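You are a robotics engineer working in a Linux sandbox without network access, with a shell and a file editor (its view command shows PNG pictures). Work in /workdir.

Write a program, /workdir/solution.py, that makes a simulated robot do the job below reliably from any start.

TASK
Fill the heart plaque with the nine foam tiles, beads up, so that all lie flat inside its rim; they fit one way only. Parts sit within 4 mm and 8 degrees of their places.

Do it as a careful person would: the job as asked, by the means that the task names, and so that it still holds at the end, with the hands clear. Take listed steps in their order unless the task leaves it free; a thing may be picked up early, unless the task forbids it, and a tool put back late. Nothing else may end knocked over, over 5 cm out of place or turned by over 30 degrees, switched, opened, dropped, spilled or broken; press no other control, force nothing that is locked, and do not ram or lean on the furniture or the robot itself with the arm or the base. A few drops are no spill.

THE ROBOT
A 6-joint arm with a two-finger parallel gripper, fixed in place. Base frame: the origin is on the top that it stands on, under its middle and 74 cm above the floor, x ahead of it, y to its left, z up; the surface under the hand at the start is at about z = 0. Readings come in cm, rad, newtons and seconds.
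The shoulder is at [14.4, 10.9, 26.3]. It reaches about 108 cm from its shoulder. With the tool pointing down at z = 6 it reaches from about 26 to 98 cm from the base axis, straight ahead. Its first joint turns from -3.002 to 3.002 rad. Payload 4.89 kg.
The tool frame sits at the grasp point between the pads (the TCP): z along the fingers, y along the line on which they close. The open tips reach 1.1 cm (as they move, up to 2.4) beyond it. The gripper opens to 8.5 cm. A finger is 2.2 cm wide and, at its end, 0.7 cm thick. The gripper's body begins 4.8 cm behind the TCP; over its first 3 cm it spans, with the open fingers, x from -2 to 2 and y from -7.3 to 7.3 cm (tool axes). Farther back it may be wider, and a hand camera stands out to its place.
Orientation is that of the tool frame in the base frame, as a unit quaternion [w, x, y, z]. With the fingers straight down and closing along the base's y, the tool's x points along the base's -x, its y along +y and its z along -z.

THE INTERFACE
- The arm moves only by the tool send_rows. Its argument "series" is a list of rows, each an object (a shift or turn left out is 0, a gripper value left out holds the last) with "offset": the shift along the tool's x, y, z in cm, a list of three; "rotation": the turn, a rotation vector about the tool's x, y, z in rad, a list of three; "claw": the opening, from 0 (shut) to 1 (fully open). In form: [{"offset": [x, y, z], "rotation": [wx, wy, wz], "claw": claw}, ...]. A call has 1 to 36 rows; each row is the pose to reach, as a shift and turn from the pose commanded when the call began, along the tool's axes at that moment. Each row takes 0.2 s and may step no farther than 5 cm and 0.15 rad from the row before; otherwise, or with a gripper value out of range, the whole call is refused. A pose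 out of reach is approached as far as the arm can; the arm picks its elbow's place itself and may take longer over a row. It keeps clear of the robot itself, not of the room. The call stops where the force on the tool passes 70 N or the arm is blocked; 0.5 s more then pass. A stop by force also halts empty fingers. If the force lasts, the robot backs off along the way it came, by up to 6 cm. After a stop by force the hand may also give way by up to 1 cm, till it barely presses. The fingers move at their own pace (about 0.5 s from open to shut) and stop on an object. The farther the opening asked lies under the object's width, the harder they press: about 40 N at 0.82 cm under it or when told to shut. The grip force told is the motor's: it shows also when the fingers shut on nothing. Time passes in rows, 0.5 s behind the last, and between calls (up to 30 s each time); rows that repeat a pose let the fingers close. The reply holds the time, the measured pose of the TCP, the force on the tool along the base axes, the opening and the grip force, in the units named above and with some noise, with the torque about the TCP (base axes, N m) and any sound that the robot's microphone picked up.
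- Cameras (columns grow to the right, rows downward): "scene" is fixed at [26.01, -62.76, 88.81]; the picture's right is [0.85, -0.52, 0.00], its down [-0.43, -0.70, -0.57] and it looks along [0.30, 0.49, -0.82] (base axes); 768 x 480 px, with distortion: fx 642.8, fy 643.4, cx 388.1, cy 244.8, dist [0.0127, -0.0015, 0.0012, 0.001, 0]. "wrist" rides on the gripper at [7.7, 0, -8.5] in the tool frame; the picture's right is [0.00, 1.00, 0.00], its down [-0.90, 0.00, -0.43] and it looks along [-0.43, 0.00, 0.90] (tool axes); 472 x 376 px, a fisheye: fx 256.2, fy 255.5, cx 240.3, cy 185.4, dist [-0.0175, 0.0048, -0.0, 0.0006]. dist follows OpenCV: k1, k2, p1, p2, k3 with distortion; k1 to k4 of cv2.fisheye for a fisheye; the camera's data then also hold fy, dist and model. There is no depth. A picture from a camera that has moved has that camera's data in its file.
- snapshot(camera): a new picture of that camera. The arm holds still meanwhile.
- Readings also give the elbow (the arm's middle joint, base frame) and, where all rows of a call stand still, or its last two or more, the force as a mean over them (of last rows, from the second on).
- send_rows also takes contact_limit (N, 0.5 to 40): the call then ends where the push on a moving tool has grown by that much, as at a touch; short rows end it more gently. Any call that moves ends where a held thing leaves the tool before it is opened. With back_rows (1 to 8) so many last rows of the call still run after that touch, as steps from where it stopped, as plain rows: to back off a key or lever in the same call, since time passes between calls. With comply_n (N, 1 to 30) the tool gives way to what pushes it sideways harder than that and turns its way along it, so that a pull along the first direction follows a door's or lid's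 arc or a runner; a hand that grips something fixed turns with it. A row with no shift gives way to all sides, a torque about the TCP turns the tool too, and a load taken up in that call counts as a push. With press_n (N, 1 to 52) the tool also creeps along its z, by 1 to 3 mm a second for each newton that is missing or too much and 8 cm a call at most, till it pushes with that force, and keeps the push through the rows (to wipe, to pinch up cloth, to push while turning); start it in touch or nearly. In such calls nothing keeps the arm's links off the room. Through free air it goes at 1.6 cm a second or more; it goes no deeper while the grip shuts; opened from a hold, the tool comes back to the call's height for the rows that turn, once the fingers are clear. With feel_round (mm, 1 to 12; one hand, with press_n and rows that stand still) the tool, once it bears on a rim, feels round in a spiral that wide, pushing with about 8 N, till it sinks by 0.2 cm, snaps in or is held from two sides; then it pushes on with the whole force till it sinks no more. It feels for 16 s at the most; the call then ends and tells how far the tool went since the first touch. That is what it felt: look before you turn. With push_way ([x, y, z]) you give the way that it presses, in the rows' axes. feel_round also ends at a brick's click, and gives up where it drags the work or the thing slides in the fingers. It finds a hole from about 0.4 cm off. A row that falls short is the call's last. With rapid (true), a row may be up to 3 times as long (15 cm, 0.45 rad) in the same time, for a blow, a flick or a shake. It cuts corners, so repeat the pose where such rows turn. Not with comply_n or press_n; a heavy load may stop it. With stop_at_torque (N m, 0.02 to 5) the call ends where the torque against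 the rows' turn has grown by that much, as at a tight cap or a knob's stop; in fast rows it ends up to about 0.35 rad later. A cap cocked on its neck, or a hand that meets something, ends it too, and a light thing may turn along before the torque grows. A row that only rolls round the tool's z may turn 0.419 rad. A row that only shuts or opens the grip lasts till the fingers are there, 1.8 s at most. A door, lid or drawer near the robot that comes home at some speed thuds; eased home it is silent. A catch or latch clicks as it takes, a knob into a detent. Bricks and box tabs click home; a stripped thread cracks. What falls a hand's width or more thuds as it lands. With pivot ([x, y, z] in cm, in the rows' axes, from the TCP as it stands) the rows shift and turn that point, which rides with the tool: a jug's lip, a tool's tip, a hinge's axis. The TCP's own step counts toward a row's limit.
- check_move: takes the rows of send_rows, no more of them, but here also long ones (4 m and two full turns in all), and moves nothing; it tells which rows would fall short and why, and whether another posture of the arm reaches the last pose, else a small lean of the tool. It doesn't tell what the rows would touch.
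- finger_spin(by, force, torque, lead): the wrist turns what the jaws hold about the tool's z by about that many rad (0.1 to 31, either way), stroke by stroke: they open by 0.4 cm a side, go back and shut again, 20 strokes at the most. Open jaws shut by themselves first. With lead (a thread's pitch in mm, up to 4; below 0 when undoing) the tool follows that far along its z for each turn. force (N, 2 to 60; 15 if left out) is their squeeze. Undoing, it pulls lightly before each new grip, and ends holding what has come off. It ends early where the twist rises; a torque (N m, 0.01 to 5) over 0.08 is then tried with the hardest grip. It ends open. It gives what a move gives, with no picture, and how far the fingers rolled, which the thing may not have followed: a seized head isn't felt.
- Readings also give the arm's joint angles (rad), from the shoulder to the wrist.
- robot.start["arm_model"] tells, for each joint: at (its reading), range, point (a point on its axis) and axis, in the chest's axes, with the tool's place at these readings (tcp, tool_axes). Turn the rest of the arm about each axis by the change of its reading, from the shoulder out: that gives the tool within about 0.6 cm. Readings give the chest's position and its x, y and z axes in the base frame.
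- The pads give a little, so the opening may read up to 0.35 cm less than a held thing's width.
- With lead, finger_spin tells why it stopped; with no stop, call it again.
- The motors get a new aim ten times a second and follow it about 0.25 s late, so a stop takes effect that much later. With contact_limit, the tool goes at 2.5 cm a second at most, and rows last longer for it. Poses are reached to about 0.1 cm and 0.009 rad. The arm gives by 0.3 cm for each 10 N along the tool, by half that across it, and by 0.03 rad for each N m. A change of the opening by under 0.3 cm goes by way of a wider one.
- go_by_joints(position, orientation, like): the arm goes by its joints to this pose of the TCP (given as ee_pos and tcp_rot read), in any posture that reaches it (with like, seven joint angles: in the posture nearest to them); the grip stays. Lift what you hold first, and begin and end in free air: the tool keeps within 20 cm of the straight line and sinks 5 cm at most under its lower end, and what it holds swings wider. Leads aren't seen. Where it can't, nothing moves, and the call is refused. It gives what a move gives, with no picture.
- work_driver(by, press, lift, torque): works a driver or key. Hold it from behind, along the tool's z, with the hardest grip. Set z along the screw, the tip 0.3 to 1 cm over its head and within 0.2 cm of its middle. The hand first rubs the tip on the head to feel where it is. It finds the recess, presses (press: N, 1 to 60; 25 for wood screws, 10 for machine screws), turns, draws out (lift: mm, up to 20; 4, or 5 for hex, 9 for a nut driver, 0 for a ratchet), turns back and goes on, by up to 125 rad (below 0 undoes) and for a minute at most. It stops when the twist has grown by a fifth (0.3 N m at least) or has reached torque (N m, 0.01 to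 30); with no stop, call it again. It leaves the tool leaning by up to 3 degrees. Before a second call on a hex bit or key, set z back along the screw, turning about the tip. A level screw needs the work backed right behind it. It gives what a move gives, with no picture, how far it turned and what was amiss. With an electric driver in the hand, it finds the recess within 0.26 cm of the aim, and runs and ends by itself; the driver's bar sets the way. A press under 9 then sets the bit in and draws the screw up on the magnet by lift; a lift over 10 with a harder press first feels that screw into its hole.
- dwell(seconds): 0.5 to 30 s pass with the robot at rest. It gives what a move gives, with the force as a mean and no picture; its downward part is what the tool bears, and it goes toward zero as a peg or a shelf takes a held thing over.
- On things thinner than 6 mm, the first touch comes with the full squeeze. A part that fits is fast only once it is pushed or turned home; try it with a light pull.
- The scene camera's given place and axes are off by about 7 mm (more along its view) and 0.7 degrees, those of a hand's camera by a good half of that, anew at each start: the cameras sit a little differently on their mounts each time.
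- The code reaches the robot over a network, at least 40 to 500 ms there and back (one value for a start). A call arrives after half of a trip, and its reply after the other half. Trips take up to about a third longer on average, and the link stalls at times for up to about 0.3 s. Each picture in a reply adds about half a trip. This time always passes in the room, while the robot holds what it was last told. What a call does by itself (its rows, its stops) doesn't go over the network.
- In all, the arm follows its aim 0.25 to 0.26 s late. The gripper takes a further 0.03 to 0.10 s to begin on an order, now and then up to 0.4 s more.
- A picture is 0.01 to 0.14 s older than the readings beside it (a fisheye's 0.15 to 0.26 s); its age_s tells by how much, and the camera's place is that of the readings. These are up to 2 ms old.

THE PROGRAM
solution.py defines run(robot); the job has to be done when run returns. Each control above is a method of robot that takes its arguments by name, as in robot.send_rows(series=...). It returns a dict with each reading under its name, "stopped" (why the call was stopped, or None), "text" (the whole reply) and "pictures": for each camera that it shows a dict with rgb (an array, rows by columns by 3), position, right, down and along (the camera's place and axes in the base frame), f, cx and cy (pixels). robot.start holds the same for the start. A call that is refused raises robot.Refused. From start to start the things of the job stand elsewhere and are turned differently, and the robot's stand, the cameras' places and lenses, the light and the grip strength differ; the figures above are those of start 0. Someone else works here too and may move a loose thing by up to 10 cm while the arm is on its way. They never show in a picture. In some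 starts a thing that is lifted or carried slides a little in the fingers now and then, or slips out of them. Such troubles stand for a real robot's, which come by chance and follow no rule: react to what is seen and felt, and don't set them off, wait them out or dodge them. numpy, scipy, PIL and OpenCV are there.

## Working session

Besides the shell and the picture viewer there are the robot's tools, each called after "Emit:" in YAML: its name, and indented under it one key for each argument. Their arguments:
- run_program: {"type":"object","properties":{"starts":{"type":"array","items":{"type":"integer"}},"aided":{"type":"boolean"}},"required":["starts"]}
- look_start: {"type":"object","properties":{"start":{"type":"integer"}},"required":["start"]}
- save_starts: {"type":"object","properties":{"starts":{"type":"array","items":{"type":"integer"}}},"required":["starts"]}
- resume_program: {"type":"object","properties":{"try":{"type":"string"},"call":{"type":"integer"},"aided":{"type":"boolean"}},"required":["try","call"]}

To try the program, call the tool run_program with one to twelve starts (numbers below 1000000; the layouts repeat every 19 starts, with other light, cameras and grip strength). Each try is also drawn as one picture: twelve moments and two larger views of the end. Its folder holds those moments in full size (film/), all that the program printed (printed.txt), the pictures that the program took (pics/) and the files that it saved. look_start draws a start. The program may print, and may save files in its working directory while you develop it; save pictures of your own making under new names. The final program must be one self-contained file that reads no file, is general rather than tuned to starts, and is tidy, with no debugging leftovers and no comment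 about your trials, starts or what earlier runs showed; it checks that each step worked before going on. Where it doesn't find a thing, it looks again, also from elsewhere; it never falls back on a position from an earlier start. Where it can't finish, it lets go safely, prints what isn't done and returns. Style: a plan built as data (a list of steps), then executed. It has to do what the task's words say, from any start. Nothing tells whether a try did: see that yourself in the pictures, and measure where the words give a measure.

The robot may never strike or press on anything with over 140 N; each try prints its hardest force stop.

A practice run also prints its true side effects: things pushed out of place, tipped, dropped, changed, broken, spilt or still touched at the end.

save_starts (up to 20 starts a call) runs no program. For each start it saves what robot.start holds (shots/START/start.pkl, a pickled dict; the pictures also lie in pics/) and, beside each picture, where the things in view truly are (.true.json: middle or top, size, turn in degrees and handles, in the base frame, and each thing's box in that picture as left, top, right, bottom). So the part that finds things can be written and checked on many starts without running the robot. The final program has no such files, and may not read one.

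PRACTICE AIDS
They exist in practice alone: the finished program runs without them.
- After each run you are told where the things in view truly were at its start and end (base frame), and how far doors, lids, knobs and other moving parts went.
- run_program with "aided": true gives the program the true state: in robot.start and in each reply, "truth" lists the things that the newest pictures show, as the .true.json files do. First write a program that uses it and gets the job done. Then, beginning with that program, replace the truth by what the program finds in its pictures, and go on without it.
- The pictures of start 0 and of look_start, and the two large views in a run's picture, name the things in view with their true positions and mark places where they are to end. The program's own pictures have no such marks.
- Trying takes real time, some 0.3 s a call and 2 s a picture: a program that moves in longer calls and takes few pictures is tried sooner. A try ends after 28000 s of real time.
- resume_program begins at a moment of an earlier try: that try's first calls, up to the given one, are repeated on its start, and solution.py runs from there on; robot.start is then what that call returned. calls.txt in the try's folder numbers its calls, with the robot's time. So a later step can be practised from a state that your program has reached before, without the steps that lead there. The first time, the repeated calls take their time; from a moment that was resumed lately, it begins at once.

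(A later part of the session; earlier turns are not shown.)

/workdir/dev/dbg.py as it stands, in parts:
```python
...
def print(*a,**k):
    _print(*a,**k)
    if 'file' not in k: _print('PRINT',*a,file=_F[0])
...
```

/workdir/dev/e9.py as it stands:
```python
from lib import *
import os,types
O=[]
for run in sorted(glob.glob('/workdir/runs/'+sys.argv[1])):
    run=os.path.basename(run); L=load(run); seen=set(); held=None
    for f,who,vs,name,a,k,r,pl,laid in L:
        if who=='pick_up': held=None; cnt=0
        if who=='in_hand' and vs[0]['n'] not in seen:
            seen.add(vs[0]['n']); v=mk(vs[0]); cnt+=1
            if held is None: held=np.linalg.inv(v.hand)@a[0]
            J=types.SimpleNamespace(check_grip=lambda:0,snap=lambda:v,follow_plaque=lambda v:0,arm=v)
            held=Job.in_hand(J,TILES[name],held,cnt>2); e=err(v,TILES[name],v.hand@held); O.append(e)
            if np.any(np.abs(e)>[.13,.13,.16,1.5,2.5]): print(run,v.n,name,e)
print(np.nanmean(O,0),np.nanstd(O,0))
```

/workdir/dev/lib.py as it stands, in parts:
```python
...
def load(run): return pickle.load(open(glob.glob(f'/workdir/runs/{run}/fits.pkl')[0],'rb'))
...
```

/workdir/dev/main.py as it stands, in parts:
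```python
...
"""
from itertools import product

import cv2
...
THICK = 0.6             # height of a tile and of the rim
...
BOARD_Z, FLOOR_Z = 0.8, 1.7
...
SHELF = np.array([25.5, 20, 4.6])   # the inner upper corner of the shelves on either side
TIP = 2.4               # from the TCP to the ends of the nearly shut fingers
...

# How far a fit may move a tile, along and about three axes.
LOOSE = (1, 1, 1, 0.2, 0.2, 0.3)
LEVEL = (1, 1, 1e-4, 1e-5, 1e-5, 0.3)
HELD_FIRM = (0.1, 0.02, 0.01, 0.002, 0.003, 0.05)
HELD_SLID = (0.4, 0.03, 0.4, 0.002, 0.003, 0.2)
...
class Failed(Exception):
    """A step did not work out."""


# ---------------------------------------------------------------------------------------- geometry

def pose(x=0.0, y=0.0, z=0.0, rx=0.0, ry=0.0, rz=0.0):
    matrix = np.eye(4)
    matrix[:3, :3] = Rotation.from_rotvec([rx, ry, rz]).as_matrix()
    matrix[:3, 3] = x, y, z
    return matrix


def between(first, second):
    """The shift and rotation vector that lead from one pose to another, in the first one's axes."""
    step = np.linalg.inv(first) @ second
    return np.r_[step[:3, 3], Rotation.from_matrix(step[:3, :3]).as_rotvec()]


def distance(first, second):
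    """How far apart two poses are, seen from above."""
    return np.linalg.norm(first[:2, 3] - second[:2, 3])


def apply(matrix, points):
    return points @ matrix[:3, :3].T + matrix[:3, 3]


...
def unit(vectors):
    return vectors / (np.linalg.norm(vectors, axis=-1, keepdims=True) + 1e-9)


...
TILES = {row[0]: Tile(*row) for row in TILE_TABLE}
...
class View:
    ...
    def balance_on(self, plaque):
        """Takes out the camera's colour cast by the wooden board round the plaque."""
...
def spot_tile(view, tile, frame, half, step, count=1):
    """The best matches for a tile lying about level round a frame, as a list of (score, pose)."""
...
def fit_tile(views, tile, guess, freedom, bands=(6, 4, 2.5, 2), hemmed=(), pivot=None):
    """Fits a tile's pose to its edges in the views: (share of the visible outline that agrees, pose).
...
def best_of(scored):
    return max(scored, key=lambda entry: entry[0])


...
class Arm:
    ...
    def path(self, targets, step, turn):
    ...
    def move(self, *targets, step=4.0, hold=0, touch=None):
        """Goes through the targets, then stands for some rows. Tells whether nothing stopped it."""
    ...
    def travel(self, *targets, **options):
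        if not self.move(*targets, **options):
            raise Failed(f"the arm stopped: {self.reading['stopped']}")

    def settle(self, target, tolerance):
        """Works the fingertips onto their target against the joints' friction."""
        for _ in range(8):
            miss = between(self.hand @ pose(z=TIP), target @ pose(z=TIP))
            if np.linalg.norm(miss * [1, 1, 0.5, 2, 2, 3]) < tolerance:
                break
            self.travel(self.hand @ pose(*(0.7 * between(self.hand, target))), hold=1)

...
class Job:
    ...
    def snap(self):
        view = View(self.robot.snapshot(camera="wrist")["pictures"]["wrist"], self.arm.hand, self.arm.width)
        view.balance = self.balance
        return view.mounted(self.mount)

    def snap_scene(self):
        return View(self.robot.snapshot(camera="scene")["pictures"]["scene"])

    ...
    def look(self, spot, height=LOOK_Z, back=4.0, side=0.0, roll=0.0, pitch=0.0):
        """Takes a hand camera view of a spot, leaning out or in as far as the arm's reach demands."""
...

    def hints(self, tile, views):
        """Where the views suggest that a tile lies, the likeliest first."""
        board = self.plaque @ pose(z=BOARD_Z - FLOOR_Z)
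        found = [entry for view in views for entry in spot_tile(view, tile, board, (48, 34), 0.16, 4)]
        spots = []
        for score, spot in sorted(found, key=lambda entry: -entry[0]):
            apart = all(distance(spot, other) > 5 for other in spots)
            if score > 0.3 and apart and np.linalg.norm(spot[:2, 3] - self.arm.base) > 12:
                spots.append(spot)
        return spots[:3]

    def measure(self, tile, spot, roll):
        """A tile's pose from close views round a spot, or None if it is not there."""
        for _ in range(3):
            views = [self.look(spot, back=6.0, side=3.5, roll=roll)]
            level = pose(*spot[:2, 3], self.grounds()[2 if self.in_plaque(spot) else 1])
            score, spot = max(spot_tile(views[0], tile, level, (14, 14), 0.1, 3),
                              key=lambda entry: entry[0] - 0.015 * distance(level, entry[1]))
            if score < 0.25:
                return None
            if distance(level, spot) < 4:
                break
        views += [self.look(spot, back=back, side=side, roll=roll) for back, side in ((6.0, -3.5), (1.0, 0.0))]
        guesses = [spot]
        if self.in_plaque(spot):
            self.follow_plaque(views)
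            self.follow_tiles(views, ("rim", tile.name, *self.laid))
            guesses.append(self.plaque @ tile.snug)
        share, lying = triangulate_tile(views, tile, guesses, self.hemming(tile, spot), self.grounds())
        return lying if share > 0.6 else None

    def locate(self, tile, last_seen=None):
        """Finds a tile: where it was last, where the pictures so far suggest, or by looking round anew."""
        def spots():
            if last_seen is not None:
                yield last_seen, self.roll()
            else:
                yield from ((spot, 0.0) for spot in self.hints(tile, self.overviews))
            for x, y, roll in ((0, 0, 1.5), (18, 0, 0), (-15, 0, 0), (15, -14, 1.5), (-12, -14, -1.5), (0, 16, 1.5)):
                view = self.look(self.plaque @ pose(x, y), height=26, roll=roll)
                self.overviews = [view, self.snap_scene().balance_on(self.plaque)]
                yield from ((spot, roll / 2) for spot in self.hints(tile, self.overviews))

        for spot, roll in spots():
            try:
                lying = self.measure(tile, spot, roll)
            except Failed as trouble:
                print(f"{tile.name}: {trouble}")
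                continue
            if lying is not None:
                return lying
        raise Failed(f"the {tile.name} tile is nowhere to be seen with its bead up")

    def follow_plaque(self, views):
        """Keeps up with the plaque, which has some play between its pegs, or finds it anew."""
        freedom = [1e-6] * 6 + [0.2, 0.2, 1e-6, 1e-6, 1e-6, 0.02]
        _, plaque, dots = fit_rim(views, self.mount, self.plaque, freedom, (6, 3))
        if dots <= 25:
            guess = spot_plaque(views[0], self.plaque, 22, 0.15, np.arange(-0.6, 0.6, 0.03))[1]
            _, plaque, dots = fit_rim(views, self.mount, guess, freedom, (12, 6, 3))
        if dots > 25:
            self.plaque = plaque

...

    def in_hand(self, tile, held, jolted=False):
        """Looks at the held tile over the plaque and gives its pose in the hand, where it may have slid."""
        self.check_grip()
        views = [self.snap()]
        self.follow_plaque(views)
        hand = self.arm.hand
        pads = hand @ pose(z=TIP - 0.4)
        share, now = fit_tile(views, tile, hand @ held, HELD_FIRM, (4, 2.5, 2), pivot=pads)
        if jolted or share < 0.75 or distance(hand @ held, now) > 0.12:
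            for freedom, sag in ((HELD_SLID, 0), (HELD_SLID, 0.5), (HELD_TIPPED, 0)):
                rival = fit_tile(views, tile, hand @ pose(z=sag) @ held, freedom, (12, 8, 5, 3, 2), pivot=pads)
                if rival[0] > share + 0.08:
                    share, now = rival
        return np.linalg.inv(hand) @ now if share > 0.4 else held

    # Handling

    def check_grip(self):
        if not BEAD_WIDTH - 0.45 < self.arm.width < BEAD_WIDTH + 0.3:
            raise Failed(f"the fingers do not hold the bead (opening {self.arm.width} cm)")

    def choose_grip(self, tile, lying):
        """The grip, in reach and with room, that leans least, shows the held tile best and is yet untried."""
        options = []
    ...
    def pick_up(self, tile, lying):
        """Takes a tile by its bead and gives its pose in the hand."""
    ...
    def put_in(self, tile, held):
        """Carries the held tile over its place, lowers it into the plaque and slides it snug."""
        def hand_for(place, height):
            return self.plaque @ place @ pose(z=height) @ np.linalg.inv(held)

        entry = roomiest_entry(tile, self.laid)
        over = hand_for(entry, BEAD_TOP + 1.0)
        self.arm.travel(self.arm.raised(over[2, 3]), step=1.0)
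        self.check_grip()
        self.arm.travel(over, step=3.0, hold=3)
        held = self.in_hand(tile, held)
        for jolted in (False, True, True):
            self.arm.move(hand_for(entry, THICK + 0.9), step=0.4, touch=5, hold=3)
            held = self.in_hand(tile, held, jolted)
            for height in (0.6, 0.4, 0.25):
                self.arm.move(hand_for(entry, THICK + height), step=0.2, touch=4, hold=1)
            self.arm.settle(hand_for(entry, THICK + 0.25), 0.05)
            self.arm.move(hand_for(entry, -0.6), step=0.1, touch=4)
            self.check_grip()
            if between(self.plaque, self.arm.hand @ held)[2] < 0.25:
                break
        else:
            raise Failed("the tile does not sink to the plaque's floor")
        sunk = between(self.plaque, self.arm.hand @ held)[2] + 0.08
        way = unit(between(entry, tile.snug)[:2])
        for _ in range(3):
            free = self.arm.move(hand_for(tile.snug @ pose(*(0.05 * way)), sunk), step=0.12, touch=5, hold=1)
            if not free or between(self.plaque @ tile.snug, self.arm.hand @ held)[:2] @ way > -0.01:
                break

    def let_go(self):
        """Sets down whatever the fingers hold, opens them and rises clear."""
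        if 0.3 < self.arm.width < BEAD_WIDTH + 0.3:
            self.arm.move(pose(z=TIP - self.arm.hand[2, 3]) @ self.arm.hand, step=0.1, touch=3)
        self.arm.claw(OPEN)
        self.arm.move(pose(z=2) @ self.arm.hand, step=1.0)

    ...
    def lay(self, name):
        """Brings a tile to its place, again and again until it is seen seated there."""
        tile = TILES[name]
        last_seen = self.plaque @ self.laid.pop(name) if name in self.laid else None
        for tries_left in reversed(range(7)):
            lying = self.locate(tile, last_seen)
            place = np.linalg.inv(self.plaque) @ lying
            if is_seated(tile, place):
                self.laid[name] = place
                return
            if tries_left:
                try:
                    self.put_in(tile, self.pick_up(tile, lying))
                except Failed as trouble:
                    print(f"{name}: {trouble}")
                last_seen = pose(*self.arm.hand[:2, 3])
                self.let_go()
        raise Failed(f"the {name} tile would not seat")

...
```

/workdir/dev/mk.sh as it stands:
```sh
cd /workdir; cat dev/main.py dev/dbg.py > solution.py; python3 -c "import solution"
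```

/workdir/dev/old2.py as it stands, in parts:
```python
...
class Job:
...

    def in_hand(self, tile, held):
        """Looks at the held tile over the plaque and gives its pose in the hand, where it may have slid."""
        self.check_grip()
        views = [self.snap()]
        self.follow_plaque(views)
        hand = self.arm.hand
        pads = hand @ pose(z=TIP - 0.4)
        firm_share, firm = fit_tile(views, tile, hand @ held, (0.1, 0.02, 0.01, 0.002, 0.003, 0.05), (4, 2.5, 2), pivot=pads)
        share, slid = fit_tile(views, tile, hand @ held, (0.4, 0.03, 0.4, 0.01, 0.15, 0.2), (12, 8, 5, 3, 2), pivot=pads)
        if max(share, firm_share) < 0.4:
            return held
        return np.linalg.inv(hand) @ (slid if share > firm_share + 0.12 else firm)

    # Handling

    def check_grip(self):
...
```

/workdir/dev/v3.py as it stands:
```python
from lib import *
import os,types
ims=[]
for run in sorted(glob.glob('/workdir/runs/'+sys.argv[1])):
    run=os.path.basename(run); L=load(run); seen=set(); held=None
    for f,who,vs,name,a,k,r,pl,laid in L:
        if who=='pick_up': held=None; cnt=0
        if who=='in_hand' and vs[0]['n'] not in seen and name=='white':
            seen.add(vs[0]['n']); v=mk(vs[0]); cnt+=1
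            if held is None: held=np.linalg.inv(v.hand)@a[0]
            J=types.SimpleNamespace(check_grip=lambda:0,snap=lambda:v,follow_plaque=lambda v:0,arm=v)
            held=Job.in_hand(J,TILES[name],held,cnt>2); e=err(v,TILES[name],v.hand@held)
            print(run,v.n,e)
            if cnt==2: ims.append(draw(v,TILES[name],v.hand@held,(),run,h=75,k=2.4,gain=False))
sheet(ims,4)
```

```bash
cd /workdir/dev && python3 - <<'E'
s=open('main.py').read()
def rep(a,b):
    global s
    assert s.count(a)==1,(s.count(a),a)
    s=s.replace(a,b)
def between_(a,b,new):
    global s
    i=s.index(a); j=s.index(b,i)
    s=s[:i]+new+s[j:]
between_("HELD_FIRM = ","TILTS = ",'''SLID = (0.02, 0.02, 0.4, 0.002, 0.003, 0.2)
TIPPED = (0.4, 0.05, 0.4, 0.05, 0.15, 0.2)
''')
between_("    def in_hand","    # Handling",'''    def in_hand(self, tile, held):
        """Looks at the held tile over the plaque and gives its pose in the hand, where it may have slid."""
        self.check_grip()
        views = [self.snap()]
        self.follow_plaque(views)
        hand = self.arm.hand
        pads = hand @ pose(z=TIP - 0.4)
        starts = [hand @ pose(z=sag) @ held @ pose(rz=twist) for sag in (0, 0.5) for twist in (0, 0.2, -0.2)]
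        share, now = best_of(fit_tile(views, tile, start, SLID, (10, 6, 4, 2.5, 2), pivot=pads) for start in starts)
        tipped = fit_tile(views, tile, now, TIPPED, (12, 8, 5, 3, 2), pivot=pads)
        if tipped[0] > share + 0.1:
            share, now = tipped
        return np.linalg.inv(hand) @ now if share > 0.45 else held

''')
between_("    def hints","    def measure",'''    def in_the_open(self, spot):
        """Whether a spot is off the shelves and the robot's own foot."""
        x, y = between(self.plaque, spot)[:2]
        return (abs(x) < SHELF[0] - 2 or y < SHELF[1] - 2.5) and np.linalg.norm(spot[:2, 3] - self.arm.base) > 12

    def hints(self, tile, visited):
        """Where the overviews suggest that a tile lies, the likeliest first; a visit in vain counts against a spot."""
        board, rated = self.plaque @ pose(z=BOARD_Z - FLOOR_Z), []
        for view in self.overviews:
            for score, spot in spot_tile(view, tile, board, (48, 34), 0.16, 12):
                share = fit_tile([view], tile, spot, (1, 1, 0.01, 0.2, 0.2, 0.3), (4, 3, 2), ("rim", *TILES))[0]
                doubts = sum(distance(spot, old) < 5 for old in visited) + (not self.in_the_open(spot))
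                rated.append((score * share ** 2 * 0.4 ** doubts, spot))
        spots = []
        for rating, spot in sorted(rated, key=lambda entry: -entry[0]):
            if rating > 0.15 and all(distance(spot, other) > 5 for other in spots):
                spots.append(spot)
        return spots[:2]

''')
rep("return lying if share > 0.6 else None","return lying if share > (0.72 if tile.pale else 0.6) else None")
between_("    def locate","    def follow_plaque",'''    def leads(self, tile, last_seen):
        """Yields spots to try for a tile, each with a roll of the hand, looking round anew when they run out."""
        visited = []
        if last_seen is not None:
            yield last_seen, self.roll()
        for lookout in (None,) * (last_seen is None) + 2 * LOOKOUTS:
            if lookout:
                x, y, roll = lookout
                with reported(tile.name):
                    view = self.look(self.plaque @ pose(x, y), height=24, roll=roll)
                    self.overviews = [self.snap_scene().balance_on(self.plaque), view]
            for spot in self.hints(tile, visited):
                yield spot, np.clip(1.2 * sum(distance(spot, old) < 5 for old in visited), 0, 2.4)
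                visited.append(spot)

    def locate(self, tile, last_seen):
        """Finds a tile and measures its pose."""
        for spot, roll in self.leads(tile, last_seen):
            with reported(tile.name):
                lying = self.measure(tile, spot, roll)
                if lying is not None:
                    return lying
        raise Failed(f"the {tile.name} tile is nowhere to be seen with its bead up")

''')
rep('''    """A step did not work out."""
''','''    """A step did not work out."""


@contextmanager
def reported(subject):
    """Prints a failure and lets the work go on."""
    try:
        yield
    except Failed as trouble:
        print(f"{subject}: {trouble}")
''')
rep("from itertools import product\n","from contextlib import contextmanager\nfrom itertools import product\n")
rep('''                try:
                    self.put_in(tile, self.pick_up(tile, lying))
                except Failed as trouble:
                    print(f"{name}: {trouble}")
''','''                with reported(name):
                    self.put_in(tile, self.pick_up(tile, lying))
''')
rep('''

# How far a fit may''','''
LOOKOUTS = ((0, 0, 1.5), (16, 0, 2.6), (-14, 0, 0), (12, -14, 1.5), (-10, -14, -1.5), (0, 14, -1.5))   # x, y, roll

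# How far a fit may''')
between_("        for jolted in (False, True, True):","    def let_go",'''        for _ in range(3):
            self.arm.move(hand_for(entry, THICK + 0.9), step=0.4, touch=5, hold=3)
            held = self.in_hand(tile, held)
            for height in (0.6, 0.4, 0.25):
                self.arm.move(hand_for(entry, THICK + height), step=0.2, touch=4, hold=1)
            self.arm.settle(hand_for(entry, THICK + 0.25), 0.05)
            self.arm.move(hand_for(entry, -0.6), step=0.1, touch=4)
            self.check_grip()
            touchdown = between(self.plaque, self.arm.hand @ held)[2]
            if touchdown < 0.28:
                break
        else:
            raise Failed("the tile does not sink to the plaque's floor")
        self.arm.travel(pose(z=0.18) @ self.arm.hand)
        way = unit(between(entry, tile.snug)[:2])
        for _ in range(3):
            free = self.arm.move(hand_for(tile.snug @ pose(*(0.03 * way)), touchdown + 0.18), step=0.12, touch=5, hold=1)
            if between(self.arm.hand @ held, self.plaque @ tile.snug)[:2] @ way < (0.02 if free else 0.12):
                break

''')
open('main.py','w').write(s)
E
sh mk.sh; awk 'length>120{print FILENAME":"FNR": "length}' main.py; sed -i 's/held,cnt>2)/held)/' e9.py v3.py; python3 e9.py '010*'
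```

```text
main.py:815: 121
[ 0.007  0.002 -0.036  0.071 -0.363] [0.034 0.034 0.047 0.433 0.579]
```

```bash
cd /workdir/dev && python3 - <<'E'
s=open('main.py').read()
a='''        for _ in range(3):
            free = self.arm.move(hand_for(tile.snug @ pose(*(0.03 * way)), touchdown + 0.18), step=0.12, touch=5, hold=1)
'''
b='''        snug = hand_for(tile.snug @ pose(*(0.03 * way)), touchdown + 0.18)
        for _ in range(3):
            free = self.arm.move(snug, step=0.12, touch=5, hold=1)
'''
assert a in s
open('main.py','w').write(s.replace(a,b))
E
sh mk.sh
```

```text
(no output)
```

Emit:
run_program:
  starts: [105,118,100,102,106,108,111,96,114,103]
  aided: true

```text
start 105: the program ran to its end; ended at 570 s after 451 calls; force stops 0; side effects: none; picture: runs/011_start105/film.png
truly, at the start (base frame, cm): foam tile middle [84.7, 39.1, 1.8], turned -40.0 degrees; foam tile middle [33.0, 43.4, 1.8], turned -35.0 degrees; foam tile middle [67.1, 27.7, 1.8], turned -140.0 degrees; foam tile middle [46.3, 44.2, 1.8], turned -119.0 degrees; foam tile middle [78.6, 27.1, 1.8], turned -140.0 degrees; foam tile middle [31.6, 20.2, 1.8], turned 13.0 degrees; foam tile middle [23.1, 39.8, 1.8], turned -123.0 degrees; foam tile middle [58.7, 44.9, 1.8], turned -17.0 degrees; foam tile middle [64.0, 13.5, 1.5], turned -51.0 degrees; heart mosaic board middle [50.5, 30.5, 0.8], turned 0.0 degrees; heart plaque middle [50.5, 30.3, 1.6], turned 0.0 degrees
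truly, at the end (base frame, cm): foam tile middle [48.0, 35.3, 2.7], turned -1.0 degrees; foam tile middle [53.2, 35.2, 2.7], turned -1.0 degrees; foam tile middle [44.1, 35.4, 2.7], turned -1.0 degrees; foam tile middle [56.7, 34.3, 2.7], turned 0.0 degrees; foam tile middle [44.8, 30.9, 2.7], turned -1.0 degrees; foam tile middle [50.2, 31.1, 2.7], turned -1.0 degrees; foam tile middle [54.9, 29.7, 2.7], turned 0.0 degrees; foam tile middle [47.9, 27.1, 2.7], turned -1.0 degrees; foam tile middle [51.6, 25.5, 2.7], turned -1.0 degrees; heart plaque middle [50.4, 30.2, 1.6], turned -1.0 degrees; heart mosaic board middle [50.5, 30.5, 0.8], turned 0.0 degrees
green: the arm stopped: stopped in row 13: the held thing left the tool; the commanded pose is now the measured one
purple: the tile is no longer where it was seen
All nine tiles lie flat in the heart.

start 118: the program ran to its end; ended at 533 s after 430 calls; force stops 0; side effects: none; picture: runs/011_start118/film.png
truly, at the start (base frame, cm): foam tile middle [30.6, 72.3, 1.8], turned 138.0 degrees; foam tile middle [-10.5, 38.9, 1.8], turned -44.0 degrees; foam tile middle [38.8, 79.0, 1.8], turned -153.0 degrees; foam tile middle [-5.5, 56.0, 1.5], turned 4.0 degrees; foam tile middle [47.7, 72.9, 1.8], turned -83.0 degrees; foam tile middle [-0.7, 33.7, 1.8], turned -84.0 degrees; foam tile middle [24.4, 40.4, 1.8], turned -152.0 degrees; foam tile middle [39.2, 66.1, 1.8], turned 55.0 degrees; foam tile middle [9.7, 69.0, 1.7], turned 119.0 degrees
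truly, at the end (base frame, cm): foam tile middle [12.6, 55.6, 2.7], turned 44.0 degrees; foam tile middle [16.3, 58.9, 2.7], turned 44.0 degrees; foam tile middle [9.7, 52.7, 2.7], turned 44.0 degrees; foam tile middle [19.4, 60.8, 2.7], turned 44.0 degrees; foam tile middle [13.4, 50.0, 2.7], turned 44.0 degrees; foam tile middle [17.1, 53.9, 2.7], turned 44.0 degrees; foam tile middle [21.3, 56.3, 2.7], turned 44.0 degrees; foam tile middle [18.4, 49.5, 2.7], turned 44.0 degrees; foam tile middle [21.8, 51.0, 2.7], turned 45.0 degrees; heart plaque middle [17.8, 53.5, 1.6], turned 44.0 degrees; heart mosaic board middle [17.7, 53.7, 0.8], turned 45.0 degrees
yellow: the arm stopped: stopped in row 21: the held thing left the tool; the commanded pose is now the measured one
white: the tile does not sink to the plaque's floor
All nine tiles lie flat in the heart.

start 100: the program ran to its end; ended at 570 s after 387 calls; force stops 0; side effects: none; picture: runs/011_start100/film.png
truly, at the start (base frame, cm): foam tile middle [68.8, -24.8, 1.8], turned -103.0 degrees; foam tile middle [30.7, -1.3, 1.8], turned -105.0 degrees; foam tile middle [81.9, -39.5, 1.8], turned -170.0 degrees; foam tile middle [37.0, -22.4, 1.8], turned 78.0 degrees; foam tile middle [64.8, -45.3, 1.8], turned -106.0 degrees; foam tile middle [44.5, 8.4, 1.8], turned -69.0 degrees; foam tile middle [65.0, 4.7, 1.0], turned 172.0 degrees; foam tile middle [68.7, -8.8, 1.6], turned -80.0 degrees; foam tile middle [47.9, -36.2, 1.6], turned -34.0 degrees; heart mosaic board middle [53.7, -17.7, 0.8], turned -45.0 degrees; heart plaque middle [53.6, -17.8, 1.6], turned -45.0 degrees
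truly, at the end (base frame, cm): foam tile middle [55.6, -12.5, 2.7], turned -45.0 degrees; foam tile middle [59.1, -16.1, 2.7], turned -45.0 degrees; foam tile middle [52.7, -9.7, 2.7], turned -45.0 degrees; foam tile middle [61.0, -19.3, 2.7], turned -45.0 degrees; foam tile middle [50.1, -13.4, 2.7], turned -45.0 degrees; foam tile middle [53.9, -17.0, 2.7], turned -45.0 degrees; foam tile middle [56.5, -21.2, 2.7], turned -45.0 degrees; foam tile middle [49.6, -18.4, 2.7], turned -45.0 degrees; foam tile middle [51.2, -21.9, 2.7], turned -44.0 degrees; heart plaque middle [53.6, -17.8, 1.6], turned -45.0 degrees; heart mosaic board middle [53.7, -17.7, 0.8], turned -45.0 degrees
All nine tiles lie flat in the heart.

start 102: the program ran to its end; ended at 558 s after 396 calls; force stops 0; side effects: none; picture: runs/011_start102/film.png
truly, at the start (base frame, cm): foam tile middle [74.0, 12.7, 1.8], turned 109.0 degrees; foam tile middle [34.7, 26.1, 1.8], turned -137.0 degrees; foam tile middle [85.4, 32.7, 1.8], turned -13.0 degrees; foam tile middle [56.6, 47.9, 1.0], turned 142.0 degrees; foam tile middle [69.2, 52.6, 1.0], turned 111.0 degrees; foam tile middle [38.9, 11.7, 1.8], turned 168.0 degrees; foam tile middle [28.7, 15.7, 1.8], turned -90.0 degrees; foam tile middle [49.2, 11.4, 1.8], turned 88.0 degrees; foam tile middle [62.5, 10.4, 1.8], turned -146.0 degrees
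truly, at the end (base frame, cm): foam tile middle [48.1, 30.4, 2.7], turned 0.0 degrees; foam tile middle [53.2, 30.2, 2.7], turned 0.0 degrees; foam tile middle [44.1, 30.4, 2.7], turned -1.0 degrees; foam tile middle [56.7, 29.3, 2.7], turned 0.0 degrees; foam tile middle [44.8, 25.9, 2.7], turned -1.0 degrees; foam tile middle [50.1, 26.1, 2.7], turned 0.0 degrees; foam tile middle [54.9, 24.7, 2.7], turned 0.0 degrees; foam tile middle [48.1, 22.0, 2.7], turned 0.0 degrees; foam tile middle [51.6, 20.6, 2.7], turned 0.0 degrees; heart plaque middle [50.4, 25.3, 1.6], turned 0.0 degrees; heart mosaic board middle [50.5, 25.5, 0.8], turned 0.0 degrees
All nine tiles lie flat in the heart.

start 106: the program ran to its end; ended at 613 s after 407 calls; force stops 0; side effects: none; picture: runs/011_start106/film.png
truly, at the start (base frame, cm): foam tile middle [85.2, -19.9, 1.8], turned 78.0 degrees; foam tile middle [35.7, 12.5, 1.8], turned 80.0 degrees; foam tile middle [77.3, -32.3, 1.8], turned 7.0 degrees; foam tile middle [37.6, -28.5, 1.0], turned 164.0 degrees; foam tile middle [69.4, -6.7, 1.8], turned -148.0 degrees; foam tile middle [61.0, 3.3, 1.8], turned 120.0 degrees; foam tile middle [70.4, 6.0, 1.0], turned -45.0 degrees; foam tile middle [67.0, -41.4, 1.8], turned -35.0 degrees; foam tile middle [36.8, -13.4, 1.8], turned 151.0 degrees; heart plaque middle [53.6, -10.8, 1.6], turned -45.0 degrees; heart mosaic board middle [53.7, -10.6, 0.8], turned -45.0 degrees
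truly, at the end (base frame, cm): foam tile middle [55.4, -5.4, 2.7], turned -45.0 degrees; foam tile middle [58.9, -9.1, 2.7], turned -46.0 degrees; foam tile middle [52.6, -2.6, 2.7], turned -44.0 degrees; foam tile middle [60.8, -12.2, 2.7], turned -45.0 degrees; foam tile middle [49.9, -6.4, 2.7], turned -45.0 degrees; foam tile middle [53.9, -9.9, 2.7], turned -45.0 degrees; foam tile middle [56.3, -14.2, 2.7], turned -46.0 degrees; foam tile middle [49.6, -11.3, 2.7], turned -44.0 degrees; foam tile middle [51.1, -14.8, 2.7], turned -45.0 degrees; heart plaque middle [53.5, -10.7, 1.6], turned -45.0 degrees; heart mosaic board middle [53.7, -10.6, 0.8], turned -45.0 degrees
All nine tiles lie flat in the heart.

start 108: the program ran to its end; ended at 641 s after 415 calls; force stops 0; side effects: none; picture: runs/011_start108/film.png
truly, at the start (base frame, cm): foam tile middle [55.4, -31.5, 1.8], turned 144.0 degrees; foam tile middle [22.5, 21.1, 1.8], turned -135.0 degrees; foam tile middle [79.8, -18.3, 1.8], turned -49.0 degrees; foam tile middle [32.2, -13.4, 1.6], turned -32.0 degrees; foam tile middle [39.7, -17.5, 1.8], turned -33.0 degrees; foam tile middle [23.2, -0.5, 1.8], turned -51.0 degrees; foam tile middle [51.2, 11.6, 1.8], turned -69.0 degrees; foam tile middle [65.0, 2.5, 1.6], turned 48.0 degrees; foam tile middle [68.3, -22.6, 1.8], turned 107.0 degrees; white paper pad middle [42.1, 40.7, 1.5], turned -46.0 degrees; heart plaque middle [46.5, -3.7, 1.6], turned -45.0 degrees; heart mosaic board middle [46.7, -3.5, 0.8], turned -45.0 degrees; blue paper pad middle [30.1, 52.7, 1.1], turned -46.0 degrees
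truly, at the end (base frame, cm): foam tile middle [48.4, 1.7, 2.7], turned -44.0 degrees; foam tile middle [52.0, -2.0, 2.7], turned -45.0 degrees; foam tile middle [45.6, 4.5, 2.7], turned -45.0 degrees; foam tile middle [53.9, -5.1, 2.7], turned -44.0 degrees; foam tile middle [42.9, 0.7, 2.7], turned -45.0 degrees; foam tile middle [46.9, -2.8, 2.7], turned -44.0 degrees; foam tile middle [49.4, -7.1, 2.7], turned -45.0 degrees; foam tile middle [42.6, -4.3, 2.7], turned -44.0 degrees; foam tile middle [44.1, -7.8, 2.7], turned -44.0 degrees; heart plaque middle [46.6, -3.6, 1.6], turned -45.0 degrees; heart mosaic board middle [46.7, -3.5, 0.8], turned -45.0 degrees
green: the tile is no longer where it was seen
All nine tiles lie flat in the heart.

start 111: the program ran to its end; ended at 504 s after 396 calls; force stops 0; side effects: none; picture: runs/011_start111/film.png
truly, at the start (base frame, cm): foam tile middle [3.4, 69.8, 1.7], turned 63.0 degrees; foam tile middle [-11.9, 43.4, 1.8], turned -127.0 degrees; foam tile middle [18.3, 83.6, 1.8], turned -90.0 degrees; foam tile middle [-5.4, 49.5, 1.8], turned 89.0 degrees; foam tile middle [37.4, 44.7, 1.0], turned -139.0 degrees; foam tile middle [-9.0, 72.6, 1.0], turned 42.0 degrees; foam tile middle [16.9, 32.6, 1.0], turned 140.0 degrees; foam tile middle [31.0, 62.7, 1.8], turned -41.0 degrees; foam tile middle [23.7, 46.2, 1.8], turned 153.0 degrees
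truly, at the end (base frame, cm): foam tile middle [8.9, 59.1, 2.7], turned 45.0 degrees; foam tile middle [12.7, 62.6, 2.7], turned 45.0 degrees; foam tile middle [6.1, 56.2, 2.7], turned 45.0 degrees; foam tile middle [15.8, 64.5, 2.7], turned 44.0 degrees; foam tile middle [9.8, 53.6, 2.7], turned 45.0 degrees; foam tile middle [13.4, 57.4, 2.7], turned 45.0 degrees; foam tile middle [17.7, 59.9, 2.7], turned 44.0 degrees; foam tile middle [14.8, 53.1, 2.7], turned 45.0 degrees; foam tile middle [18.4, 54.8, 2.7], turned 45.0 degrees; heart plaque middle [14.2, 57.1, 1.6], turned 45.0 degrees; heart mosaic board middle [14.1, 57.3, 0.8], turned 45.0 degrees
All nine tiles lie flat in the heart.

start 96: the program ran to its end; ended at 575 s after 448 calls; force stops 0; side effects: none; picture: runs/011_start96/film.png
truly, at the start (base frame, cm): foam tile middle [33.2, 62.6, 1.8], turned -20.0 degrees; foam tile middle [-15.8, 48.4, 1.8], turned -10.0 degrees; foam tile middle [32.3, 80.8, 1.8], turned -105.0 degrees; foam tile middle [-5.8, 45.0, 1.8], turned -37.0 degrees; foam tile middle [42.0, 66.0, 1.8], turned 54.0 degrees; foam tile middle [-2.6, 61.3, 1.8], turned 157.0 degrees; foam tile middle [16.5, 37.7, 1.8], turned -105.0 degrees; foam tile middle [-8.6, 54.5, 1.8], turned -135.0 degrees; foam tile middle [4.5, 79.2, 1.0], turned 53.0 degrees; heart mosaic board middle [10.6, 53.7, 0.8], turned 45.0 degrees; heart plaque middle [10.8, 53.6, 1.6], turned 45.0 degrees
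truly, at the end (base frame, cm): foam tile middle [5.4, 55.5, 2.7], turned 44.0 degrees; foam tile middle [9.2, 59.0, 2.7], turned 44.0 degrees; foam tile middle [2.6, 52.7, 2.7], turned 44.0 degrees; foam tile middle [12.3, 60.8, 2.7], turned 45.0 degrees; foam tile middle [6.3, 50.0, 2.7], turned 44.0 degrees; foam tile middle [10.0, 53.9, 2.7], turned 44.0 degrees; foam tile middle [14.3, 56.3, 2.7], turned 45.0 degrees; foam tile middle [11.3, 49.6, 2.7], turned 44.0 degrees; foam tile middle [14.9, 51.1, 2.7], turned 43.0 degrees; heart plaque middle [10.7, 53.6, 1.6], turned 44.0 degrees; heart mosaic board middle [10.6, 53.7, 0.8], turned 45.0 degrees
green: the arm stopped: stopped in row 17: the held thing left the tool; the commanded pose is now the measured one
orange: the arm stopped: stopped in row 10: the held thing left the tool; the commanded pose is now the measured one
All nine tiles lie flat in the heart.

start 114: the program ran to its end; ended at 622 s after 431 calls; force stops 0; side effects: none; picture: runs/011_start114/film.png
truly, at the start (base frame, cm): foam tile middle [79.4, -42.4, 1.8], turned 107.0 degrees; foam tile middle [36.5, -25.0, 1.6], turned -162.0 degrees; foam tile middle [81.7, -25.8, 1.8], turned -154.0 degrees; foam tile middle [52.4, 8.1, 1.6], turned -26.0 degrees; foam tile middle [62.3, -41.5, 1.8], turned 112.0 degrees; foam tile middle [73.7, -16.2, 1.8], turned -27.0 degrees; foam tile middle [45.6, 1.0, 1.8], turned -87.0 degrees; foam tile middle [47.9, -33.1, 1.8], turned -52.0 degrees; foam tile middle [64.3, -29.9, 1.8], turned -110.0 degrees; heart plaque middle [53.6, -17.8, 1.6], turned -45.0 degrees; heart mosaic board middle [53.7, -17.7, 0.8], turned -45.0 degrees; white paper pad middle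 [49.1, 26.5, 1.5], turned -46.0 degrees
truly, at the end (base frame, cm): foam tile middle [55.5, -12.4, 2.7], turned -45.0 degrees; foam tile middle [59.0, -16.1, 2.7], turned -44.0 degrees; foam tile middle [52.7, -9.7, 2.7], turned -45.0 degrees; foam tile middle [61.0, -19.2, 2.7], turned -45.0 degrees; foam tile middle [50.0, -13.4, 2.7], turned -45.0 degrees; foam tile middle [53.9, -17.0, 2.7], turned -44.0 degrees; foam tile middle [56.5, -21.3, 2.7], turned -45.0 degrees; foam tile middle [49.7, -18.4, 2.7], turned -45.0 degrees; foam tile middle [51.3, -22.0, 2.7], turned -44.0 degrees; heart plaque middle [53.6, -17.8, 1.6], turned -45.0 degrees; heart mosaic board middle [53.7, -17.7, 0.8], turned -45.0 degrees
red: the arm stopped: stopped in row 8: the held thing left the tool; the commanded pose is now the measured one
orange: the arm stopped: stopped in row 7: the held thing left the tool; the commanded pose is now the measured one
All nine tiles lie flat in the heart.

start 103: the program ran to its end; ended at 504 s after 406 calls; force stops 0; side effects: none; picture: runs/011_start103/film.png
truly, at the start (base frame, cm): foam tile middle [49.8, 41.9, 1.8], turned -26.0 degrees; foam tile middle [39.2, 15.2, 1.8], turned -45.0 degrees; foam tile middle [68.2, 38.4, 1.8], turned 11.0 degrees; foam tile middle [2.4, 31.3, 1.8], turned 17.0 degrees; foam tile middle [64.7, 16.6, 1.8], turned 68.0 degrees; foam tile middle [13.9, 44.6, 1.8], turned 83.0 degrees; foam tile middle [19.9, 35.4, 1.8], turned 136.0 degrees; foam tile middle [55.8, 25.7, 1.8], turned -88.0 degrees; foam tile middle [50.3, 13.6, 1.6], turned -159.0 degrees; heart plaque middle [35.5, 30.3, 1.6], turned 0.0 degrees; heart mosaic board middle [35.5, 30.5, 0.8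], turned 0.0 degrees
truly, at the end (base frame, cm): foam tile middle [33.1, 35.4, 2.7], turned 0.0 degrees; foam tile middle [38.2, 35.3, 2.7], turned 0.0 degrees; foam tile middle [29.1, 35.4, 2.7], turned -1.0 degrees; foam tile middle [41.7, 34.4, 2.7], turned 0.0 degrees; foam tile middle [29.9, 30.9, 2.7], turned 0.0 degrees; foam tile middle [35.2, 31.1, 2.7], turned 0.0 degrees; foam tile middle [40.0, 29.8, 2.7], turned -1.0 degrees; foam tile middle [33.1, 27.1, 2.7], turned -1.0 degrees; foam tile middle [36.7, 25.6, 2.7], turned 0.0 degrees; heart plaque middle [35.5, 30.3, 1.6], turned 0.0 degrees; heart mosaic board middle [35.5, 30.5, 0.8], turned 0.0 degrees
orange: the tile is no longer where it was seen
All nine tiles lie flat in the heart.
```

```bash
cd /workdir/dev; cat > e13.py <<'E'
from lib import *
import os
for run in sorted(glob.glob('/workdir/runs/'+sys.argv[1])):
    run=os.path.basename(run); L=load(run); T=L[-1][2][-1]['truth']; pl=L[-1][7]
    p=T['heart plaque']; P=pose(*p['centre'],rz=np.radians(p['yaw']))@pose(y=0.2); b=T.get('heart mosaic board'); B=pose(*b['centre'],rz=np.radians(b['yaw']))
    o=[]
    for n,t in TILES.items():
        c=(t.corners.max(0)+t.corners.min(0))/2+t.home[:2,3]
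        o.append([np.linalg.norm(apply(np.linalg.inv(F),np.array(T[n]['centre']))[:2]-c) for F in (P,pl,B)]+[T[n]['tilt']])
    o=np.array(o); print(run,o.max(0).round(2),o[:,1].round(2),'plaque moved',between(B,pl)[[0,1,5]])
E
python3 e13.py '01[01]*'; cd ..; grep -B48 'PRINT white: the tile does not' runs/011_start118/debug.txt | grep 'HELD\|stopped\|roomiest\|triang' | cut -c1-140; grep -B2 HELD runs/011_start118/debug.txt | tail -16 | grep fit_tile | awk 'NR%2==1' | cut -c1-140; grep 'triangulate_tile \(white\|teal\|pink\|purple\)' runs/011_start118/debug.txt | cut -c1-140;  grep roomiest runs/011_start118/debug.txt | tail -1
```

```text
010_start10 [0.24 0.22 0.31 0.  ] [0.07 0.15 0.16 0.08 0.15 0.19 0.22 0.22 0.05] plaque moved [-0.069  0.049 -0.003]
010_start11 [0.29 0.25 0.31 0.  ] [0.03 0.03 0.17 0.04 0.12 0.12 0.21 0.25 0.14] plaque moved [ 0.004 -0.006 -0.015]
010_start12 [0.23 0.21 0.31 0.  ] [0.08 0.12 0.21 0.08 0.15 0.19 0.18 0.2  0.08] plaque moved [-0.013  0.066 -0.009]
010_start14 [0.28 0.21 0.31 0.  ] [0.11 0.15 0.2  0.03 0.12 0.12 0.21 0.15 0.03] plaque moved [-0.07   0.07  -0.015]
010_start17 [0.24 0.25 0.31 0.  ] [0.05 0.07 0.18 0.13 0.17 0.2  0.25 0.2  0.11] plaque moved [-0.1   -0.003 -0.006]
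010_start18 [0.31 0.28 0.3  0.  ] [0.09 0.07 0.22 0.02 0.17 0.12 0.28 0.12 0.06] plaque moved [-0.025  0.01  -0.018]
010_start4 [0.26 0.21 0.31 0.  ] [0.07 0.21 0.17 0.04 0.12 0.15 0.2  0.17 0.1 ] plaque moved [-0.021  0.122 -0.007]
010_start6 [0.3  0.2  0.23 0.  ] [0.07 0.11 0.1  0.07 0.14 0.16 0.2  0.18 0.2 ] plaque moved [ 0.03   0.028 -0.004]
010_start7 [0.23 0.19 0.29 0.  ] [0.09 0.19 0.18 0.12 0.11 0.11 0.11 0.19 0.07] plaque moved [-0.016  0.104 -0.004]
010_start9 [0.24 0.2  0.32 0.  ] [0.04 0.1  0.18 0.09 0.15 0.19 0.2  0.19 0.05] plaque moved [ 0.006  0.052 -0.018]
011_start100 [0.29 0.23 0.34 0.  ] [0.12 0.17 0.23 0.06 0.11 0.17 0.19 0.2  0.06] plaque moved [-0.018  0.135  0.   ]
011_start102 [0.24 0.22 0.3  0.  ] [0.04 0.14 0.15 0.07 0.08 0.18 0.22 0.12 0.02] plaque moved [-0.077  0.037 -0.006]
011_start103 [0.29 0.21 0.29 0.  ] [0.07 0.11 0.21 0.08 0.12 0.13 0.18 0.21 0.03] plaque moved [-0.017  0.059 -0.007]
011_start105 [0.36 0.34 0.45 0.  ] [0.06 0.11 0.15 0.08 0.19 0.19 0.22 0.34 0.05] plaque moved [-0.062  0.003 -0.013]
011_start106 [0.28 0.21 0.3  0.  ] [0.02 0.06 0.12 0.06 0.12 0.09 0.21 0.2  0.07] plaque moved [-0.063  0.063 -0.002]
011_start108 [0.25 0.25 0.3  0.  ] [0.04 0.12 0.12 0.13 0.14 0.18 0.25 0.2  0.09] plaque moved [0.011 0.069 0.01 ]
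011_start111 [0.26 0.26 0.31 0.  ] [0.09 0.15 0.09 0.1  0.15 0.21 0.26 0.26 0.1 ] plaque moved [-0.011  0.053 -0.003]
011_start114 [0.27 0.23 0.32 0.  ] [0.11 0.06 0.23 0.06 0.15 0.15 0.16 0.18 0.13] plaque moved [-0.031  0.163  0.003]
011_start118 [0.23 0.2  0.31 0.  ] [0.07 0.11 0.2  0.08 0.14 0.14 0.15 0.16 0.14] plaque moved [-0.093  0.032 -0.012]
011_start96 [0.2 0.2 0.3 0. ] [0.02 0.15 0.2  0.02 0.11 0.11 0.09 0.13 0.11] plaque moved [-0.068  0.09  -0.014]
HELD [-0.227  0.044  3.132] change [ 0.04   0.004 -0.089] [-0.039  0.009 -0.02 ]
  #394 t490.2 n15 4 [-0.303  0.084  1.403]  -> [21.93, 51.26, 5.28] F [0.5, 0.0, -0.7] w 1.2 24.6 stopped in row 8: the force on the tool ch
HELD [-0.22   0.049  3.137] change [0.007 0.005 0.006] [ 0. -0.  0.]
  #402 t499.7 n15 4 [-0.31   0.117  1.405]  -> [21.92, 51.19, 5.24] F [-0.3, 0.0, 0.8] w 1.2 24.5 stopped in row 6: the force on the tool ch
HELD [-0.189  0.06   3.083] change [ 0.031  0.011 -0.055] [-0.036  0.017 -0.022]
  #408 t507.4 n15 4 [-0.222  0.162  1.447]  -> [21.82, 51.25, 5.32] F [-0.3, -0.7, 0.6] w 1.2 24.5 stopped in row 7: the force on the tool c
fit_tile white 0.82 in plaque [ 0.035  0.264  3.053  0.004  0.003 -0.003] | ERR [0.    0.012 0.061] yaw 0.2 truetilt 0
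fit_tile white 0.92 in plaque [ 0.095  0.06   1.533  0.037 -0.028  0.005] | ERR [-0.023 -0.025  0.141] yaw -0.4 truetilt 11
fit_tile white 0.91 in plaque [ 0.009  0.139  1.53   0.04  -0.006  0.013] | ERR [-0.03  -0.036  0.232] yaw 0.0 truetilt 11
fit_tile white 0.93 in plaque [-0.048  0.166  1.49   0.035 -0.01   0.018] | ERR [-0.08  -0.074  0.195] yaw 0.3 truetilt 11
triangulate_tile pink 0.90 at [24.791 40.42   0.79 ] tilt 0.0 | ERR [-0.007 -0.005  0.01 ] yaw 0.7 truetilt 0
triangulate_tile pink 0.92 in plaque [ 0.11   0.124  0.     0.    -0.     0.   ] | ERR [0.043 0.042 0.01 ] yaw 0.2 truetilt 0
triangulate_tile purple 0.95 at [-0.606 33.727  0.79 ] tilt 0.0 | ERR [ 0.074 -0.044  0.01 ] yaw -0.0 truetilt 0
triangulate_tile purple 0.94 in plaque [-0.007  0.194  0.     0.    -0.    -0.001] | ERR [-0.059 -0.027  0.01 ] yaw 0.6 truetilt 0
triangulate_tile teal 0.95 at [39.004 66.406  0.79 ] tilt 0.0 | ERR [ 0.039 -0.038  0.01 ] yaw 0.2 truetilt 0
triangulate_tile teal 0.93 in plaque [-0.14   0.099 -0.     0.    -0.     0.001] | ERR [-0.006 -0.013  0.01 ] yaw 0.4 truetilt 0
triangulate_tile white 0.85 at [ 9.85  68.492  0.81 ] tilt 16.3 | ERR [0.006 0.006 0.037] yaw 0.8 truetilt 16
triangulate_tile white 0.97 in plaque [-0.094  0.089 -0.     0.    -0.     0.012] | ERR [ 0.012 -0.043  0.01 ] yaw 0.0 truetilt 0
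triangulate_tile pink 0.89 in plaque [ 0.138  0.099  0.     0.    -0.     0.001] | ERR [ 0.013 -0.03   0.01 ] yaw 0.3 truetilt 0
triangulate_tile purple 0.87 in plaque [ 0.008  0.155  0.     0.    -0.    -0.003] | ERR [0.006 0.019 0.01 ] yaw 0.2 truetilt 0
triangulate_tile teal 0.83 in plaque [-0.11   0.036 -0.     0.    -0.     0.003] | ERR [ 0.056 -0.028  0.01 ] yaw 0.4 truetilt 0
triangulate_tile white 0.89 in plaque [-0.091  0.065 -0.     0.    -0.     0.012] | ERR [ 0.027 -0.027  0.01 ] yaw 0.0 truetilt 0
roomiest_entry [0.   0.13 0.   0.   0.   0.  ]
```

```bash
cd /workdir; grep -B1 HELD runs/011_start118/debug.txt | tail -11 | grep fit_tile | cut -c1-140; grep 'triangulate_tile teal' runs/011_start105/debug.txt | cut -c1-140; grep -h -A16 'left the tool.*measured one\|do not hold' runs/01[01]*/debug.txt | grep triangulate | cut -c1-150; cd dev; cat > e14.py <<'E'
from lib import *
import os
R={n:[] for n in TILES}; F={n:[] for n in TILES}
for run in sorted(glob.glob('/workdir/runs/'+sys.argv[1])):
    L=load(os.path.basename(run)); first={}
    for f,who,vs,name,a,k,r,pl,laid in L:
        for n,p in (laid or {}).items(): first.setdefault(n,p)
        if who=='inspect': F[name].append(between(pl@TILES[name].home,r[1])[[0,1,5]])
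    for n,p in first.items(): R[n].append(between(TILES[n].snug,p)[[0,1,5]])
for n in R: print(n,np.mean(R[n],0),np.std(R[n],0),'final',np.mean(F[n],0),np.std(F[n],0),np.linalg.norm(np.array(F[n])[:,:2],axis=1).max().round(2))
E
python3 e14.py '011*'
```

```text
fit_tile white 0.93 in plaque [ 0.203  0.134  2.977 -0.118 -0.157 -0.02 ] | ERR [0.002 0.008 0.031] yaw -0.3 truetilt 0
fit_tile white 0.94 in plaque [ 0.089  0.081  1.651  0.008 -0.09   0.004] | ERR [-0.108 -0.038  0.278] yaw -0.5 truetilt 11
fit_tile white 0.92 in plaque [ 0.036  0.113  1.528 -0.038 -0.053 -0.   ] | ERR [-0.084 -0.017  0.258] yaw -0.7 truetilt 11
fit_tile white 0.93 in plaque [-0.039  0.164  1.52  -0.01  -0.04   0.01 ] | ERR [-0.127 -0.062  0.242] yaw -0.1 truetilt 11
triangulate_tile teal 0.94 at [58.949 45.169  0.8  ] tilt 0.0 | ERR [-0.004 -0.062  0.02 ] yaw 0.6 truetilt 0
triangulate_tile teal 0.95 in plaque [-0.192  0.139  0.    -0.     0.    -0.004] | ERR [ 0.071 -0.069  0.02 ] yaw -0.0 truetilt 0
triangulate_tile teal 0.96 in plaque [-0.218  0.129  0.    -0.     0.    -0.006] | ERR [ 0.063 -0.056  0.02 ] yaw -0.1 truetilt 0
triangulate_tile green 0.95 in plaque [-0.381 -0.142  0.     0.    -0.     0.008] | ERR [-0.003 -0.023  0.01 ] yaw 0.5 truetilt 0
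triangulate_tile green 0.98 at [ 56.077 -11.802   1.68 ] tilt 0.0 | ERR [-0.027 -0.013  0.   ] yaw -0.0 truetilt 0
triangulate_tile pink 0.95 at [45.254 22.515  2.32 ] tilt 0.3 | ERR [-0.007 -0.009  0.038] yaw 0.1 truetilt 0
triangulate_tile yellow 0.98 at [20.491 36.372  0.8  ] tilt 0.0 | ERR [-0.018 -0.003  0.02 ] yaw 0.3 truetilt 0
triangulate_tile pink 0.95 at [30.375 33.37   0.8  ] tilt 0.0 | ERR [-0.004  0.034  0.02 ] yaw -0.3 truetilt 0
triangulate_tile green 0.94 at [50.047 40.831  1.44 ] tilt 19.7 | ERR [-0.017 -0.067 -0.057] yaw 0.0 truetilt 20
triangulate_tile red 0.96 at [ 78.37  -39.806   0.8  ] tilt 0.0 | ERR [-0.001  0.037  0.02 ] yaw -0.3 truetilt 0
triangulate_tile orange 0.96 at [ 61.731 -39.702   0.8  ] tilt 0.0 | ERR [-0.067  0.008  0.02 ] yaw -0.1 truetilt 0
triangulate_tile yellow 0.93 at [11.701 56.899  2.268] tilt 9.3 | ERR [0.002 0.055 0.054] yaw -0.1 truetilt 10
triangulate_tile green 0.96 in plaque [-2.868  0.777  0.302  0.087  0.028 -0.132] | ERR [-0.024  0.066  0.036] yaw 0.4 truetilt 5
triangulate_tile orange 0.97 at [30.432 64.22   0.8  ] tilt 0.0 | ERR [-0.01   0.012  0.02 ] yaw 0.3 truetilt 0
green [ 0.023 -0.013 -0.002] [0.018 0.022 0.004] final [0.037 0.077 0.003] [0.023 0.027 0.003] 0.13
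yellow [-0.031  0.037  0.001] [0.034 0.023 0.003] final [0.083 0.06  0.005] [0.038 0.025 0.005] 0.15
pink [ 0.02   0.029 -0.   ] [0.035 0.023 0.007] final [0.157 0.098 0.001] [0.025 0.018 0.007] 0.23
blue [ 0.002  0.012 -0.001] [0.01  0.022 0.007] final [-0.023  0.074 -0.006] [0.033 0.024 0.006] 0.12
red [-0.027 -0.002  0.007] [0.029 0.015 0.008] final [-0.109  0.065 -0.   ] [0.032 0.011 0.006] 0.17
orange [ 0.013  0.019 -0.003] [0.021 0.025 0.005] final [-0.063  0.094 -0.001] [0.032 0.013 0.004] 0.15
purple [-0.013  0.031  0.005] [0.047 0.024 0.007] final [-0.104  0.18   0.006] [0.051 0.03  0.008] 0.25
teal [-0.036  0.103  0.   ] [0.03  0.032 0.007] final [-0.157  0.136 -0.001] [0.032 0.043 0.006] 0.27
white [-0.001 -0.011  0.007] [0.049 0.04  0.008] final [0.006 0.021 0.007] [0.049 0.04  0.008] 0.12
```

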